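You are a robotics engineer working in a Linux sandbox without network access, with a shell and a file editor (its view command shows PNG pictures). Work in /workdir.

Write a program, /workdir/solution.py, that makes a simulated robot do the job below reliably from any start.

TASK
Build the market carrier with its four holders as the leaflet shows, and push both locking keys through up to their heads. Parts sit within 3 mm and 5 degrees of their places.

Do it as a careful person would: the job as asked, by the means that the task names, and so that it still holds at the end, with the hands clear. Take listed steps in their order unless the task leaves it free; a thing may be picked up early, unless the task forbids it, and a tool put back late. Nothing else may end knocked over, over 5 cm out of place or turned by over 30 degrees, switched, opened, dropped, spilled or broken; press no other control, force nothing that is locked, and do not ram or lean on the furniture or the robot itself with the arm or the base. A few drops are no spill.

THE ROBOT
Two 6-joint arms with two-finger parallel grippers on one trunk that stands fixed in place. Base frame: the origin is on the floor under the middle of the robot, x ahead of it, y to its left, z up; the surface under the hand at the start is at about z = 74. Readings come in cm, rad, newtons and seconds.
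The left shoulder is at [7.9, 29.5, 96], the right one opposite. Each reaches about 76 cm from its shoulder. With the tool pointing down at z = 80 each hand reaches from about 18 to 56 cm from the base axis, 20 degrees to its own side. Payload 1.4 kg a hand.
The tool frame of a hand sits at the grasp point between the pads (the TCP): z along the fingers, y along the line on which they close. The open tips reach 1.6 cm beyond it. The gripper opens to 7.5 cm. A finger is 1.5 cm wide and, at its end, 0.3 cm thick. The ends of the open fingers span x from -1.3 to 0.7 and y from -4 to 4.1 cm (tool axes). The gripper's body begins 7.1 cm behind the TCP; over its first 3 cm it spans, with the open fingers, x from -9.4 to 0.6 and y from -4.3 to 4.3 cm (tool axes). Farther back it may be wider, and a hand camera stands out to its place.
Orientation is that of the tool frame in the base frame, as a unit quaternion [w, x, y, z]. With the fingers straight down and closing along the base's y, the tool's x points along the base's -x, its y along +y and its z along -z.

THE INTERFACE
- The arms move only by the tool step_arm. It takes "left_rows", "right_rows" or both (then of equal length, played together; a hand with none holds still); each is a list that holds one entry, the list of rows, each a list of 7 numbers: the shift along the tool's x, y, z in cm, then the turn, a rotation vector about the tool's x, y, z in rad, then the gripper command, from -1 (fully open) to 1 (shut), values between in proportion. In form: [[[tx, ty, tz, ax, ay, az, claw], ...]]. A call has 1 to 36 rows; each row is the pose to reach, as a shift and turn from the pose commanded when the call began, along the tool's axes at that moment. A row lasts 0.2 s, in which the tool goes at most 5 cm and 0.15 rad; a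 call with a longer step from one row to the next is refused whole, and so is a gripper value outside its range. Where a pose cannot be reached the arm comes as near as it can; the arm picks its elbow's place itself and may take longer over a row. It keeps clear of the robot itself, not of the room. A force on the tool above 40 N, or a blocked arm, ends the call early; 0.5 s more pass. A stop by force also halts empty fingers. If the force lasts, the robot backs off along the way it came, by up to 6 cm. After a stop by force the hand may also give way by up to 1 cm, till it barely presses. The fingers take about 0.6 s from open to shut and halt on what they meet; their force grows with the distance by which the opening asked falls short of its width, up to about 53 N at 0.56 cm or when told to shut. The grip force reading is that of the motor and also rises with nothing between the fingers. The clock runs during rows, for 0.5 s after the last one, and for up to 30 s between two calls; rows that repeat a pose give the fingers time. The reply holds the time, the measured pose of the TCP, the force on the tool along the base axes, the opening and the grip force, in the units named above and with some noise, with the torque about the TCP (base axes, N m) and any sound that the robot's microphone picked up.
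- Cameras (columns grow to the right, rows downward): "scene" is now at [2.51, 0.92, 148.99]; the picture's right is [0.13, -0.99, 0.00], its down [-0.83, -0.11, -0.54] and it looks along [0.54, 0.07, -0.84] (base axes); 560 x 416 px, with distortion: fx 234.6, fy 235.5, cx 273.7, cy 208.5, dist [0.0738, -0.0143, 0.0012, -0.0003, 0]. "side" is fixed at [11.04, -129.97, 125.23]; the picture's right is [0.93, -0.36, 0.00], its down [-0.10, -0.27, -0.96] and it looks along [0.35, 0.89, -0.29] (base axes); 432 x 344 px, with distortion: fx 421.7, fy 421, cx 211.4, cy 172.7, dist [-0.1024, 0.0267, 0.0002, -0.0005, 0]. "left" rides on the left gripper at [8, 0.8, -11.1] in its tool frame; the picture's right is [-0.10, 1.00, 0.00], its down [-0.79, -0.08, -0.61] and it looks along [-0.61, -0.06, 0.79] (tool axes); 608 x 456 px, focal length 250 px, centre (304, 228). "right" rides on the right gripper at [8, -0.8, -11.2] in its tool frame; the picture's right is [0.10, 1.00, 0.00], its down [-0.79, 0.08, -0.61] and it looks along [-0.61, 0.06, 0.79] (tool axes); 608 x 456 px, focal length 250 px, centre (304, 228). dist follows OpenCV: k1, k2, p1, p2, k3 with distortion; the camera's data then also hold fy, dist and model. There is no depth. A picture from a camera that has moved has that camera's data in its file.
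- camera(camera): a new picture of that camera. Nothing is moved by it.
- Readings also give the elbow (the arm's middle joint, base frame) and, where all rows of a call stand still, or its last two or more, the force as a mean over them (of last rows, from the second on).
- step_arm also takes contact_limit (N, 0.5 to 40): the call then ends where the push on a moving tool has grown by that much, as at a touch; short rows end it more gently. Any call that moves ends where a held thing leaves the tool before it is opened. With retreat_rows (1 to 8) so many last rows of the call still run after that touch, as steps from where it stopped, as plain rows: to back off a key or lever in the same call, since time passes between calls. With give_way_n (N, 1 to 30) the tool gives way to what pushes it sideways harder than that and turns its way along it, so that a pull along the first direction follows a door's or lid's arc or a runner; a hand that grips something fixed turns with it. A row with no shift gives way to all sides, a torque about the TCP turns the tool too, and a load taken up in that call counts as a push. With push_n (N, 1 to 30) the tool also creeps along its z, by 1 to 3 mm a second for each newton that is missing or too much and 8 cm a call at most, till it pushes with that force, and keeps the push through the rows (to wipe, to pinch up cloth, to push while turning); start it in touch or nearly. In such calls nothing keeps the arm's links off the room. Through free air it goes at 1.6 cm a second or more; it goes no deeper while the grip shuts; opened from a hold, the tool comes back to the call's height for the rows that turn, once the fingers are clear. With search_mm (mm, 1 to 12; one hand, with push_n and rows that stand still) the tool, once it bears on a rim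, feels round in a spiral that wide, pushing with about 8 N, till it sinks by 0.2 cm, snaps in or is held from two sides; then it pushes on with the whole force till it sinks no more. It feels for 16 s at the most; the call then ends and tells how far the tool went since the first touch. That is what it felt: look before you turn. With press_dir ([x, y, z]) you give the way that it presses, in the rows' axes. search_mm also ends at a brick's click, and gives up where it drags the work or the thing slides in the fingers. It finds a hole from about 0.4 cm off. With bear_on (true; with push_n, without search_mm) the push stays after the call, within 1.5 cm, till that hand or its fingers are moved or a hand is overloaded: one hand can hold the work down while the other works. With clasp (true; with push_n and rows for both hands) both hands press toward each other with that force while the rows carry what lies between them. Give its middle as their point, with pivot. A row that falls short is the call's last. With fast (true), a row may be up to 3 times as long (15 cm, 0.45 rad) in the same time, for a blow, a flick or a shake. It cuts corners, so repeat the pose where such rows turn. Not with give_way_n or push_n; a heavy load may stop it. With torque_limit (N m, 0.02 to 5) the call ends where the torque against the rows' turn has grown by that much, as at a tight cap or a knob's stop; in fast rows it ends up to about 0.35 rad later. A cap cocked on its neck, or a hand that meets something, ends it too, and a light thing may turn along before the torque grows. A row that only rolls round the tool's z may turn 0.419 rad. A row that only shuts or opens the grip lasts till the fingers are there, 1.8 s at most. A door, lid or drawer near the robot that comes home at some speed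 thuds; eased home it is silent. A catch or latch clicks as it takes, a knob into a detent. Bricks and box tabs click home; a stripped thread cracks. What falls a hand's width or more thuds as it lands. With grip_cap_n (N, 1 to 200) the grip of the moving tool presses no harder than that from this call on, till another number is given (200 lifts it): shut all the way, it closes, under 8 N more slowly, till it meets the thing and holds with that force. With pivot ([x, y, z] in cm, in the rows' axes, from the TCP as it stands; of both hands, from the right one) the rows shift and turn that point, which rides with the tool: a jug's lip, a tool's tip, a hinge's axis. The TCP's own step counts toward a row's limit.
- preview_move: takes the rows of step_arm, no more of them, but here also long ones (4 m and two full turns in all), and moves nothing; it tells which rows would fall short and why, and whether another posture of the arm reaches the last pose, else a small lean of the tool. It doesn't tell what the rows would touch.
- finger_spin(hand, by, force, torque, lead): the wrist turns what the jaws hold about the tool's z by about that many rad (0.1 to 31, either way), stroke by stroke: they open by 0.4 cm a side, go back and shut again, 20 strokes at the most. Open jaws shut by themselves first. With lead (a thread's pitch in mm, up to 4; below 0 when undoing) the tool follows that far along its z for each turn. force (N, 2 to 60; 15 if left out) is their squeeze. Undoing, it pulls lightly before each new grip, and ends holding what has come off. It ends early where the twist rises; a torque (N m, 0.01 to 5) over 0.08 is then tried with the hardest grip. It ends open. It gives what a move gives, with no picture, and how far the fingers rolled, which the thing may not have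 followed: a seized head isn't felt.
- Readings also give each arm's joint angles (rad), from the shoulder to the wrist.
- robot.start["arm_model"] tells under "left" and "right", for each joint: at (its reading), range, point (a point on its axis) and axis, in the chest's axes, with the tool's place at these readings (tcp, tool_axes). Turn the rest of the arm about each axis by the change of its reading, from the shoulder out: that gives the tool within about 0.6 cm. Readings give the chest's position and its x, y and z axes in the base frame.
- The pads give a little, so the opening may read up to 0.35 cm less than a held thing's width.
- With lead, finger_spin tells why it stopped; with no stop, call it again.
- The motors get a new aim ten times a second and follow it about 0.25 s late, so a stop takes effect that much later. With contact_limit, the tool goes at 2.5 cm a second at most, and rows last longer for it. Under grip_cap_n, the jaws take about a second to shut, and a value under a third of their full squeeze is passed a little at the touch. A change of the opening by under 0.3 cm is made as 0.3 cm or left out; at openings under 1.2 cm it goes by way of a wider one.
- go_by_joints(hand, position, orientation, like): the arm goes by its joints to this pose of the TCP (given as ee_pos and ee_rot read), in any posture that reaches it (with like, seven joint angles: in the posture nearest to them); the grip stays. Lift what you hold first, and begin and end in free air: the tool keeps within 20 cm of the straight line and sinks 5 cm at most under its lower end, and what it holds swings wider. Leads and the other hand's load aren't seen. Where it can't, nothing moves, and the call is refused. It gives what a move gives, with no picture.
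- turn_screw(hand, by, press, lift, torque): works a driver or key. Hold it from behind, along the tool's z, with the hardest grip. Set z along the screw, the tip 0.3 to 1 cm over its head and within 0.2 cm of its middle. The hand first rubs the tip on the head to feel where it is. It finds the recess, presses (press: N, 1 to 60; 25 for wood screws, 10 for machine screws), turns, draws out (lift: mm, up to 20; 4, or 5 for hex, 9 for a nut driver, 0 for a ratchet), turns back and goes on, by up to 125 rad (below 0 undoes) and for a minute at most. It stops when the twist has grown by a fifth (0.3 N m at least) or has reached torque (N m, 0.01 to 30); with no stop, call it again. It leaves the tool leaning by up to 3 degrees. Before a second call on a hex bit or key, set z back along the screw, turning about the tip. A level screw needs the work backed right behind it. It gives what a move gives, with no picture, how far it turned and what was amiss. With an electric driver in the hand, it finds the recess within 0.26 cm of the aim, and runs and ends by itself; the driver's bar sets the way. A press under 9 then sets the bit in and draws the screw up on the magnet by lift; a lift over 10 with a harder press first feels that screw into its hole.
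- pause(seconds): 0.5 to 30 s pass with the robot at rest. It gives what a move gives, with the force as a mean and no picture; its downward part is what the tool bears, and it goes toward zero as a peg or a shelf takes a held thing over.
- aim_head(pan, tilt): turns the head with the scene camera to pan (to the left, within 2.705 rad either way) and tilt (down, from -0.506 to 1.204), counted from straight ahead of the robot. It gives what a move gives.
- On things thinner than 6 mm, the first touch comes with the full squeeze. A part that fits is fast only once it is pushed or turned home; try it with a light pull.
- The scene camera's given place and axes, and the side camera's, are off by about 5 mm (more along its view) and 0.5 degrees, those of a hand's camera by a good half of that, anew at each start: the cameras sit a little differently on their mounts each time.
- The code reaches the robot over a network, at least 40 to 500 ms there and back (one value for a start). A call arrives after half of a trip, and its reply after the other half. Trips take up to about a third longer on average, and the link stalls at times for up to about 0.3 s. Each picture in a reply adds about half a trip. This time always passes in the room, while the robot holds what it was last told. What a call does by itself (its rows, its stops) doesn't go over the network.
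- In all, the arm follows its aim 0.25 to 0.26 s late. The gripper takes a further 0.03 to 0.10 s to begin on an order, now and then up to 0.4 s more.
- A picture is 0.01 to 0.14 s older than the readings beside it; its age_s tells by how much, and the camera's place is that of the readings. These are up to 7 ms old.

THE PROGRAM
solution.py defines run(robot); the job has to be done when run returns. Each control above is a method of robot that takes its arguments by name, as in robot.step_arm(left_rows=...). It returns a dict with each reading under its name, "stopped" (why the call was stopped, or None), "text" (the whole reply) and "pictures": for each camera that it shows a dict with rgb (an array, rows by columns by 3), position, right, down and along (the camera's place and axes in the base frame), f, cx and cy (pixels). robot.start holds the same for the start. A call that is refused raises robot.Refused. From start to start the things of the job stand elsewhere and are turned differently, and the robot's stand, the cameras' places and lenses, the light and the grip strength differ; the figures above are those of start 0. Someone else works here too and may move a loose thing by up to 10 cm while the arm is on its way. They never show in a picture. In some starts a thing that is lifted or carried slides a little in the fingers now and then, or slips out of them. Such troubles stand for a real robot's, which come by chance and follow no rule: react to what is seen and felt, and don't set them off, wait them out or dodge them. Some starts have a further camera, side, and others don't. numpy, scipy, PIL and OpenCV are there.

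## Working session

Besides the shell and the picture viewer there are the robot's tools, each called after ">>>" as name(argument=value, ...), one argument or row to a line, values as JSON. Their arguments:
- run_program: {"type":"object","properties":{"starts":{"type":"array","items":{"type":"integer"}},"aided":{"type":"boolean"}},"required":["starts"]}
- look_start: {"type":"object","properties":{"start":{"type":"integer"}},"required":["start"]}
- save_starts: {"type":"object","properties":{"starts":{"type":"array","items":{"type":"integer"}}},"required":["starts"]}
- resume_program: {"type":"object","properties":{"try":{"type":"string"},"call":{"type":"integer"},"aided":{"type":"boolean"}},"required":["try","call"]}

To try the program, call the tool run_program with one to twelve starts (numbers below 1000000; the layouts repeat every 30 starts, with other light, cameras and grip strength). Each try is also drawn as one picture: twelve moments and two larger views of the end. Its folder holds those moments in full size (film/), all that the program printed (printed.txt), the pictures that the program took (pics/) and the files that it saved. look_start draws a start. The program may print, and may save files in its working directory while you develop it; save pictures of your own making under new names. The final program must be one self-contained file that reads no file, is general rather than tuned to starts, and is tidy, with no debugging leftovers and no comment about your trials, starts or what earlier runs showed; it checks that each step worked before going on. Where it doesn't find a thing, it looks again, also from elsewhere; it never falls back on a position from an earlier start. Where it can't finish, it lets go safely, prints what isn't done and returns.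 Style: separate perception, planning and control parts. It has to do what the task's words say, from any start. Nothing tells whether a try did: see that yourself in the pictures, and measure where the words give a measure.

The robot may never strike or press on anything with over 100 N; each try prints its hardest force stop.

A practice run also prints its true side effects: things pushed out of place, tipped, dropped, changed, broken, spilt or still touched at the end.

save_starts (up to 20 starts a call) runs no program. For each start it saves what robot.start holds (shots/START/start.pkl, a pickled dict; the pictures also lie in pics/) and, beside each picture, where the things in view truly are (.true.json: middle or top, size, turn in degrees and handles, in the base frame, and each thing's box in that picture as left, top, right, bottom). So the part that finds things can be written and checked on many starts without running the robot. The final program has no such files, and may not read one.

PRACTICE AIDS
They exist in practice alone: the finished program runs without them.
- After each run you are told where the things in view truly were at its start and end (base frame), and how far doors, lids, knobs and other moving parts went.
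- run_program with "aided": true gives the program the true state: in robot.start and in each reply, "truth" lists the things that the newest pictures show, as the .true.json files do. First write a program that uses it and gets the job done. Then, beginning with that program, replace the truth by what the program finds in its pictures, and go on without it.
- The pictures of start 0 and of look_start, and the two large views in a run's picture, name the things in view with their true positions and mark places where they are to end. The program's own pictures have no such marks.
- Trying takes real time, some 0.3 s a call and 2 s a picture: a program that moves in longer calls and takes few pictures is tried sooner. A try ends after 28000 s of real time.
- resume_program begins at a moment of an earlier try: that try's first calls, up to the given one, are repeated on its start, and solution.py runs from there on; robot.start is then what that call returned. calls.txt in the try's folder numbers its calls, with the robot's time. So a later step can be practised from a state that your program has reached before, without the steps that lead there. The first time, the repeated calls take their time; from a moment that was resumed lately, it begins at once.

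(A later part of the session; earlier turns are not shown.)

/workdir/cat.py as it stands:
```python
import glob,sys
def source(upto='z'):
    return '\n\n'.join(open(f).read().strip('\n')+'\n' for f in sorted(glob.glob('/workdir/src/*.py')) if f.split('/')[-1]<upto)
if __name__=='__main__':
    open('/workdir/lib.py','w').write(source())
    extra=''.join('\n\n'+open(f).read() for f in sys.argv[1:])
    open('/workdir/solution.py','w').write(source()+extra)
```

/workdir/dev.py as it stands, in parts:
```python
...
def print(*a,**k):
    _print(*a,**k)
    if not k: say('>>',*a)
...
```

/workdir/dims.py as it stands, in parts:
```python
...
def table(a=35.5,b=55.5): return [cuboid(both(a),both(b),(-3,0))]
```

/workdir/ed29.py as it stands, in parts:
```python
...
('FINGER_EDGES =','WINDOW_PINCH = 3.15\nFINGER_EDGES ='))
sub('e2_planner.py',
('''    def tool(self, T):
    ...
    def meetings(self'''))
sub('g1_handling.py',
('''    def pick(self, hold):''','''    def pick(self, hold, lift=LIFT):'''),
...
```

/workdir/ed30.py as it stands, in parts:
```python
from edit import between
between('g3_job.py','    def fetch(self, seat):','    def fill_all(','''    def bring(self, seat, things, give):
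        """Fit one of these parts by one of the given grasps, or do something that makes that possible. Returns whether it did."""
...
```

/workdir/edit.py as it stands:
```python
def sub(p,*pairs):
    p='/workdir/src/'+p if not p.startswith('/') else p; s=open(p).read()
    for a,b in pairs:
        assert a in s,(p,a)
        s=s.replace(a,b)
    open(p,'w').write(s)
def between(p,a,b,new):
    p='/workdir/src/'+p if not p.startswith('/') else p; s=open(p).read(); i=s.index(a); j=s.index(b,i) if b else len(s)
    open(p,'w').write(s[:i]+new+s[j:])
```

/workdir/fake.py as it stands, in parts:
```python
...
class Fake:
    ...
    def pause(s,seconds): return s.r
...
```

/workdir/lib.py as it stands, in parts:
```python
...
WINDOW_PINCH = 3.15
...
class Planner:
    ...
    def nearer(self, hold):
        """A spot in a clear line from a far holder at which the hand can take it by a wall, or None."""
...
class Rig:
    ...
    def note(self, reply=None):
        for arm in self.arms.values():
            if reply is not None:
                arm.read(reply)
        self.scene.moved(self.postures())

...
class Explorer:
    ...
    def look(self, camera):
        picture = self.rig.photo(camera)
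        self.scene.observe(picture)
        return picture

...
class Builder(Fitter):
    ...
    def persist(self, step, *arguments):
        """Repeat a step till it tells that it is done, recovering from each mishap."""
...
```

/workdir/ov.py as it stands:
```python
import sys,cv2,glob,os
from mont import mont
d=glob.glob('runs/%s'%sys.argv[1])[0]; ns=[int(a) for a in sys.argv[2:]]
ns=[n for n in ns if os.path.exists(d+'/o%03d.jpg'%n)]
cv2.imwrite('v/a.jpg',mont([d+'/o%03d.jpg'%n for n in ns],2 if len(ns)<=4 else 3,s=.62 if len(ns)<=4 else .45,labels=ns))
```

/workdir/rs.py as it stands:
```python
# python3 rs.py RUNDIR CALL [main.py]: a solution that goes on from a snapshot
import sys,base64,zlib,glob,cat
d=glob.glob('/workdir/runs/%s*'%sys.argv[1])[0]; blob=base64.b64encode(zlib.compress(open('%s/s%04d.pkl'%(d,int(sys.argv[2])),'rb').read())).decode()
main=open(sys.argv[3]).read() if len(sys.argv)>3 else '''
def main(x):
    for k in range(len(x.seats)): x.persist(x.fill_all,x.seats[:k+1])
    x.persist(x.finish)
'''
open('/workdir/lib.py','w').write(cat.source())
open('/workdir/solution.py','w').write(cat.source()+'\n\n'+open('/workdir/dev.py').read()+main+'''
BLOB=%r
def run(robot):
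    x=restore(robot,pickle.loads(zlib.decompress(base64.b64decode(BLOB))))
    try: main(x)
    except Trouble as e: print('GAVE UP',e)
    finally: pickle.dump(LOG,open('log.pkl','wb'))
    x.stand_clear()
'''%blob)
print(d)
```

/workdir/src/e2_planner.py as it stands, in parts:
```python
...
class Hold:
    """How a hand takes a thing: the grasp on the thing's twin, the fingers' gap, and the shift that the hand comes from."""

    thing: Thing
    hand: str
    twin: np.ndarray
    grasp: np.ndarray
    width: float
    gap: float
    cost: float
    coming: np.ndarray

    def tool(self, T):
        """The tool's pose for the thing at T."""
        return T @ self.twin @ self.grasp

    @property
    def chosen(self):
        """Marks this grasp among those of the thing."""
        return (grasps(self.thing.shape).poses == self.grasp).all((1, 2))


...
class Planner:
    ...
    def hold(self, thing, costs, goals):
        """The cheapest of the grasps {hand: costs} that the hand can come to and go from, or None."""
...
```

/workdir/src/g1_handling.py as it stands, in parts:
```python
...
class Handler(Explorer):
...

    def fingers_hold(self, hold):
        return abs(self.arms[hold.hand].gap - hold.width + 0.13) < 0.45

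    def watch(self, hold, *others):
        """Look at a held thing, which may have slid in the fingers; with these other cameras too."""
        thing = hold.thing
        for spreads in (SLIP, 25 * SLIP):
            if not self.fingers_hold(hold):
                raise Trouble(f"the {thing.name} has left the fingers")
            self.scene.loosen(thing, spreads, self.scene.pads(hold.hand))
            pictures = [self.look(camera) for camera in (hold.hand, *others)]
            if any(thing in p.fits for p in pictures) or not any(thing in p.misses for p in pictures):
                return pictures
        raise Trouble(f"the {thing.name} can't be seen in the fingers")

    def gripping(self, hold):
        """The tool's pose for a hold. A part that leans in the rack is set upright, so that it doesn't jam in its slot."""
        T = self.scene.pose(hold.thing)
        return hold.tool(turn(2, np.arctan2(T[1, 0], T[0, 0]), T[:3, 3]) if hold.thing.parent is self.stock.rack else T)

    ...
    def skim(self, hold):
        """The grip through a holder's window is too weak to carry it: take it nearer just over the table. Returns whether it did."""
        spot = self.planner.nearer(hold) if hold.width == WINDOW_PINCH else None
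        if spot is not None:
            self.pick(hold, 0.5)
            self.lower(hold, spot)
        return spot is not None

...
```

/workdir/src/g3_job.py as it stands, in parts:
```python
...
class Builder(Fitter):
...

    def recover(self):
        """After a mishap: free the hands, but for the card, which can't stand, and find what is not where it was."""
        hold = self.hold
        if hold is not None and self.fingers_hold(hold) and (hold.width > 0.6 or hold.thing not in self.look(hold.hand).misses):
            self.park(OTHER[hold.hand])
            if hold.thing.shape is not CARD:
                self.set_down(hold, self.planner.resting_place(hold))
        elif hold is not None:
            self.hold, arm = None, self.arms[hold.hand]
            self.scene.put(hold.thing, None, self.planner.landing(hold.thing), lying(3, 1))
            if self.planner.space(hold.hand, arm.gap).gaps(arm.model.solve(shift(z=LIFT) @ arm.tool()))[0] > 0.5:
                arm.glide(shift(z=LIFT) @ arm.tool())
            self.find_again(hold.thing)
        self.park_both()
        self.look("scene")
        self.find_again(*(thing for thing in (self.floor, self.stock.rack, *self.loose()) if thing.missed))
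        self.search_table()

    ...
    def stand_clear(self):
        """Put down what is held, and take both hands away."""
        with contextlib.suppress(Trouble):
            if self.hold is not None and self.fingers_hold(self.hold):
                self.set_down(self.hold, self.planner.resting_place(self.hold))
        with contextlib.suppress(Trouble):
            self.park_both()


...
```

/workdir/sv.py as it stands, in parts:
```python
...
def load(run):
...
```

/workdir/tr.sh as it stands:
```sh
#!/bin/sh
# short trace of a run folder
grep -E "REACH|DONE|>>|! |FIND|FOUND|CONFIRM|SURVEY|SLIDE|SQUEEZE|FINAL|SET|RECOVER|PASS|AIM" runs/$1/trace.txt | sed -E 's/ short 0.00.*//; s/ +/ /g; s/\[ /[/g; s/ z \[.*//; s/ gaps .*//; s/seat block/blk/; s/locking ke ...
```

```bash
cd /workdir && python3 ov.py 034_start69 191 194 196 212; python3 - <<'E'
import pickle,numpy as np
np.set_printoptions(suppress=True,precision=2,linewidth=200)
for l in pickle.load(open('runs/034_start69/log.pkl','rb')):
    if 446<l[0]<460 or 497<l[0]<506: print(l[0],l[1],l[5],l[6],l[7])
E
sed -n 140,219p src/f0_arm.py
```

```text
447 left [-1.2 -0.2  2.2] 2.21 None
448 left [-1.6 -0.4  1.2] 2.21 None
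449 left [-4.6 -0.3 -1.3] 2.21 None
450 left [-1.5  0.4  0.1] 2.21 None
451 left [-1.3  1.   1.1] 0.73 None
452 left [ 0.2  0.3 -3.8] 1.25 holder
453 left [ 0.4  0.8 -5.2] 0.66 None
455 left [ 0.2  0.3 -5.1] 0.66 None
458 left [-4.2 -3.3 -1. ] 0.66 None
498 left [-0.2  0.7 -0.3] 0.66 None
500 left [2.9 1.9 0.4] 0.66 None
502 left [-3.8 -0.7 -4.3] 0.66 None
505 left [ 0.5 -0.3  2. ] 0.0 None
    def glide(self, *stops, step=0.6, **options):
        """Take the tool on straight lines through these poses."""
        self.follow(self.postures(lines([self.tool(), *stops], step)), **options)

    def bear(self, tools, points, forces):
        """Take the tool through these poses while it exerts the forces at the points."""
        postures = self.postures(tools)
        commands, self.way = self.commands(postures)
        commands += [self.flexure(*row) for row in zip(postures, points, forces)]
        self.play(np.vstack([commands, commands[-1:]]))

    def settle(self, target, point, tolerance=0.1, lever=3.0, rounds=5, plumb=0.4):
        """Nudge the joints till the tool is at the target, above all at the point.

        A miss in height counts by the factor plumb, and a turn like a shift at the lever's end.
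        A joint that breaks loose jumps a little, so each round moves only those that promise a gain.
        """
        weights = np.array([1, 1, plumb, lever, lever, lever])
        for _ in range(rounds):
            miss = weights * to_vector(shift(*-point) @ target @ inverse(self.tool()) @ shift(*point))
            if np.linalg.norm(miss) < tolerance:
                break
            rows = weights[:, None] * self.jacobian(self.q, point)
            parts = rows * self.SUBSETS[:, None]
            steps = np.linalg.solve(parts.transpose(0, 2, 1) @ parts + 2 * np.eye(6), (miss @ parts)[..., None])[..., 0]
            scatter = self.SUBSETS * 0.002 * np.linalg.norm(rows, axis=0)
            best = np.argmin(((miss - steps @ rows.T) ** 2).sum(1) + (scatter ** 2).sum(1))
            if best == 0:
                break
            step = steps[best]
            back = (step * self.way <= 0) & (self.SUBSETS[best] > 0)
            self.way = np.where(back, np.sign(step), self.way)
            goal = np.where(back, self.q + self.lag(self.q, self.way), self.command)
            self.play([goal + step - self.model.errors[ArmModel.PLAY] * back * (self.way - self.drive)] * 2)

    def relax(self):
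        """Stay as it is, without bearing on anything."""
        self.way = np.zeros(6)
        self.play([self.q + self.lag(self.q, self.way)] * 2)

    def keep_aim(self):
        """Set the robot's commanded pose outright where it has parted from the aim. The hand has to be in free air.

        That happens at a stop, and without a word where the robot keeps a row clear of its own body.
        """
        if self.was_stopped or np.abs(self.command - self.q - self.lag(self.q, self.way)).max() > 0.022:
            aim = link_poses(self.side, np.clip(self.q + self.lag(self.q, np.zeros(6)), Q_LOW + 0.01, Q_HIGH - 0.01))[3]
            x, y, z, w = Rotation.from_matrix(aim[:3, :3]).as_quat()
            with contextlib.suppress(self.rig.robot.Refused):
                self.rig.note(self.rig.robot.go_by_joints(hand=self.hand, position=aim[:3, 3].tolist(),
                                                          orientation=[w, x, y, z], like=self.readings))
                self.aim, self.way, self.was_stopped = aim, np.zeros(6), False

    def set_opening(self, opening, **options):
        self.opening = opening
        self.play([self.command] * 4, **options)


class Rig:
    """The robot, and what its cameras have told about the scene."""

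    def __init__(self, robot):
        self.robot = robot
        start = robot.start
        self.arms = {hand: Arm(self, hand, start) for hand in SIDE}
        self.lenses = {hand: Picture(hand, start["pictures"][hand], None) for hand in SIDE}
        seats = {hand: inverse(arm.reading) @ self.lenses[hand].given for hand, arm in self.arms.items()}
        self.scene = Scene(seats, self.postures())

    def postures(self):
        return {hand: (arm.q, arm.drive, arm.gap) for hand, arm in self.arms.items()}

    def note(self, reply=None):
        for arm in self.arms.values():
            if reply is not None:
                arm.read(reply)
        self.scene.moved(self.postures())

    def photo(self, camera):
        return Picture(camera, self.robot.camera(camera=camera)["pictures"][camera], self.postures())
```

View /workdir/v/a.jpg

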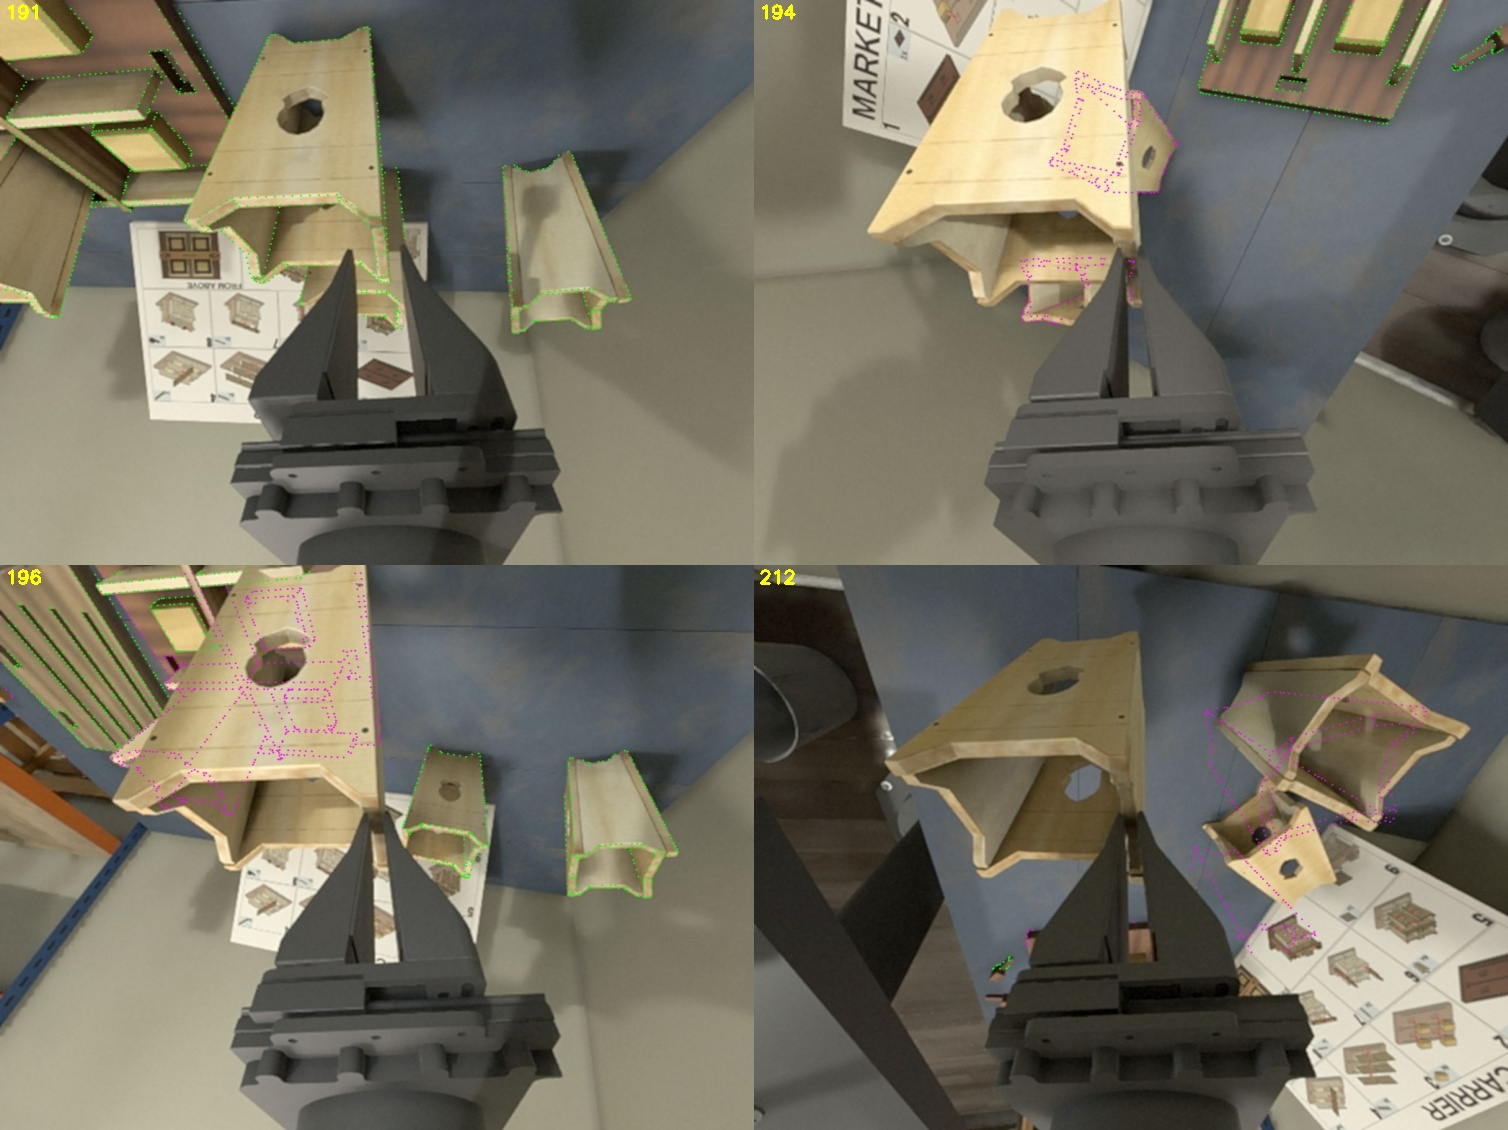

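```bash
cd /workdir && cat > ed31.py <<'E'
from edit import sub
sub('g1_handling.py',
('''    def fingers_hold(self, hold):
        return abs(self.arms[hold.hand].gap - hold.width + 0.13) < 0.45
''','''    def fingers_hold(self, hold):
        """Whether the fingers are as far apart as the thing is wide; if not at once, then when they have come to rest."""
        def as_wide():
            return abs(self.arms[hold.hand].gap - hold.width + 0.13) < 0.45

        if not as_wide():
            self.rig.note(self.rig.robot.pause(seconds=1.5))
        return as_wide()
'''),
('''        """Look at a held thing, which may have slid in the fingers; with these other cameras too."""''',
'''        """Look at a held thing, which may have slid in the fingers; with these other cameras too.

        Losing sight of it is a mishap only once, so that it can still be put down.
        """'''),
('''            if any(thing in p.fits for p in pictures) or not any(thing in p.misses for p in pictures):
                return pictures
''','''            if hold.unseen or any(thing in p.fits for p in pictures) or not any(thing in p.misses for p in pictures):
                return pictures
        hold.unseen = True
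'''))
sub('e2_planner.py',('''    coming: np.ndarray

''','''    coming: np.ndarray
    unseen: bool = False

'''))
sub('g3_job.py',
('''        hold = self.hold
        if hold is not None and self.fingers_hold(hold) and (hold.width > 0.6 or hold.thing not in self.look(hold.hand).misses):
''','''        hold = self.hold
        if hold is not None and self.still_holds(hold):
'''),
('''    def recover(self):''','''    def still_holds(self, hold):
        """Whether the thing is in the fingers at all, however it has turned there. The card is too thin to be felt."""
        as_planned, gap = self.fingers_hold(hold), self.arms[hold.hand].gap
        if gap > 0.3:
            hold.width = hold.width if as_planned else gap + 0.1
        return gap > 0.3 or (as_planned and hold.thing not in self.look(hold.hand).misses)

    def recover(self):'''),
('''            if self.hold is not None and self.fingers_hold(self.hold):
                self.set_down''','''            if self.hold is not None and self.still_holds(self.hold):
                self.set_down'''))
E
python3 ed31.py && python3 lint.py && ./tr.sh 034_start47 | tail -8; ls runs/034_start47/s*.pkl | tail -3; for s in 64 59 44 43 45; do grep "REACH" runs/034_start$s/trace.txt | tail -1; tail -3 runs/034_start$s/trace.txt | head -2; done; sed -i "s/^hook(Handler,'shove'/hook(Handler,'lower',lambda x,h,s:(say('    lower',s[:3,3].round(1)),a_pick(x,0,h)))\nhook(Handler,'shove'/" dev.py
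```

```text
undefined set() set() unused set() long lines 2
FIND #629 holder [79.1 31.3 73.9]
 CONFIRM? holder [81.8 35.7 81.9] up [0. 0. 1.]
 AIM #646 left [75. 24. 100.]
 CONFIRMED True
 FOUND [81.7 35.6 74. ] up1.0
#647 holder [77. 36.4 82.4] left c4.37 w3.1 [2.6 3.2 8.4]
>> calls 662 t 1122.7

runs/034_start47/s0572.pkl
runs/034_start47/s0610.pkl
runs/034_start47/s0647.pkl
REACH #610 t993 holder [78.8 37.8 82.4] left c4.65 w3.1 [-2.6  3.2  8.4] z [ 0.9  0.1 -0.3]
    at [-0.1 -1.0 -0.0|0.2 -0.1 0.0]
    o262l 54/80 fl - #625
REACH #613 t1147 holder [76.2 20.4 82.4] left c3.72 w3.1 [-2.6  3.2  8.4] z [ 0.9 -0.1 -0.3]
    at [-0.8 -0.5 0.5|-0.2 -0.4 -0.4]
    o269l 58/80 fl - #631
REACH #693 t1272 holder [45.4 40.  81.4] left c3.87 w3.1 [-2.6 -3.2  8.4] z [ 0.3 -0.3 -0.9]
    at [0.9 0.8 0.2|0.1 0.1 -0.1]
    o290l 185/266 fl 90/106 #705
REACH #507 t791 holder [71.7 40.3 82.4] left c3.67 w3.1 [-2.6 -3.2  8.4] z [ 0.9  0.  -0.3]
    at [-1.2 1.0 -0.3|-0.2 -0.1 -0.2]
    o229l 49/67 fl - #521
REACH #557 t847 holder [67.7 33.9 82.4] left c3.64 w3.1 [-2.6  3.2  8.4] z [ 0.9 -0.2 -0.3]
    at [-1.0 -0.6 -0.1|0.3 -0.2 0.0]
    o241l 50/75 fl - #573
```

```bash
cd /workdir && cat > ed32.py <<'E'
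from edit import sub
sub('g1_handling.py',
('''        """The grip through a holder's window is too weak to carry it: take it nearer just over the table. Returns whether it did."""
        spot = self.planner.nearer(hold) if hold.width == WINDOW_PINCH else None
''','''        """The grip through the window is weak, so a far holder is first taken nearer just over the table. Returns whether it was."""
        needed = hold.width == WINDOW_PINCH and self.gripping(hold)[0, 3] > 58
        spot = self.planner.nearer(hold) if needed else None
'''))
E
python3 ed32.py && python3 lint.py && cat > m6.py <<'E'

def main(x):
    for k in range(12): x.persist(x.fill_all,x.seats[:k+1])
E
python3 rs.py 034_start47 647 m6.py
```

```text
undefined set() set() unused set() long lines 2
/workdir/runs/034_start47
```

>>> resume_program(
  try="034_start47",
  call=647,
  aided=true,
)

```text
start 47: the program ran to its end; ended at 1210 s after 67 calls; force stops 0; side effects: none; picture: runs/035_start47/film.png
truly, at the start (base frame, cm): carrier floor middle [55.4, -3.0, 74.9], turned -91.0 degrees; long divider middle [54.7, -22.7, 77.4], turned 2.0 degrees; long divider middle [54.8, -26.9, 77.4], turned 2.0 degrees; long divider middle [54.9, -31.1, 77.4], turned 2.0 degrees; cross divider middle [55.1, -35.3, 77.0], turned 2.0 degrees; carrier upright middle [70.4, -38.3, 85.3], turned -173.0 degrees; locking key middle [34.1, 0.0, 74.9], turned 136.0 degrees; carrier upright middle [46.5, -48.5, 85.3], turned -96.0 degrees; locking key middle [33.9, -11.8, 74.9], turned 2.0 degrees; handle bar middle [40.8, -1.7, 74.8], turned -90.0 degrees; stall card middle [40.0, -29.4, 77.9], turned -88.0 degrees; seat block middle [46.3, 46.1, 75.6], turned 66.0 degrees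; market holder middle [51.6, 33.5, 81.9], turned 18.0 degrees; seat block middle [38.6, 18.6, 75.6], turned -133.0 degrees; market holder middle [49.6, 18.5, 81.9], turned 177.0 degrees; seat block middle [63.8, 38.0, 75.6], turned -66.0 degrees
truly, at the end (base frame, cm): carrier floor middle [46.6, -2.6, 74.9], turned -94.0 degrees; long divider middle [56.0, -3.3, 77.4], turned 86.0 degrees; long divider middle [37.2, -2.0, 77.4], turned 86.0 degrees; long divider middle [46.6, -2.7, 77.4], turned 86.0 degrees; cross divider middle [46.6, -2.7, 77.8], turned -4.0 degrees; carrier upright middle [70.4, -38.3, 85.3], turned -173.0 degrees; locking key middle [33.0, 38.3, 74.9], turned 177.0 degrees; carrier upright middle [46.5, -48.5, 85.3], turned -96.0 degrees; locking key middle [33.1, 43.5, 74.9], turned 171.0 degrees; handle bar middle [33.0, -43.1, 74.8], turned 89.0 degrees; stall card middle [40.0, -29.4, 77.9], turned -88.0 degrees; seat block middle [41.2, -7.8, 76.4], turned -94.0 degrees; market holder middle [51.1, -8.4, 83.7], turned -3.0 degrees; seat block middle [51.2, -8.5, 76.4], turned -94.0 degrees; market holder middle [51.8, 2.6, 83.7], turned 176.0 degrees; seat block middle [42.0, 3.4, 76.4], turned -94.0 degrees
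```

```bash
cd /workdir && grep -v -E "^    o" runs/035_start47/trace.txt | cut -c1-130; python3 cat.py dev.py; python3 -c "import solution"
```

```text
REACH #649 t0 holder [77.  36.4 82.4] left c4.37 w3.1 [2.6 3.2 8.4] z [ 0.9  0.4 -0.3]
    at [0.4 0.1 -0.1|-0.1 0.0 0.1]
    held [-2.9 -0.1 -2.8|1.1 0.0 -1.0] gap 2.98
    lower [66.7 35.6 74. ]
    held [-2.9 -0.1 -2.8|1.1 0.0 -1.0] gap 2.98
REACH #673 t1139 holder [65.2 39.4 87.6] left c0.77 w0.7 [ 4.2 -0.7 13.2] z [ 0.7  0.2 -0.7]
    at [-1.1 -0.2 0.5|0.3 -0.0 -0.0]
    held [-0.4 -0.4 1.6|0.5 -0.1 0.6] gap 0.7
  INSERT [5.6 5.  1.8] z [ 0.7 -0.1 -0.7]
   try 1
    start #704 [0.6 -0.7 25.6|-0.2 -0.0 -0.0]  
    worked True #707 [0.7 0.8 -0.1|0.1 -0.1 0.5]  F[1. 0. 6.]
  DONE holder tries 1 short 0.00
```

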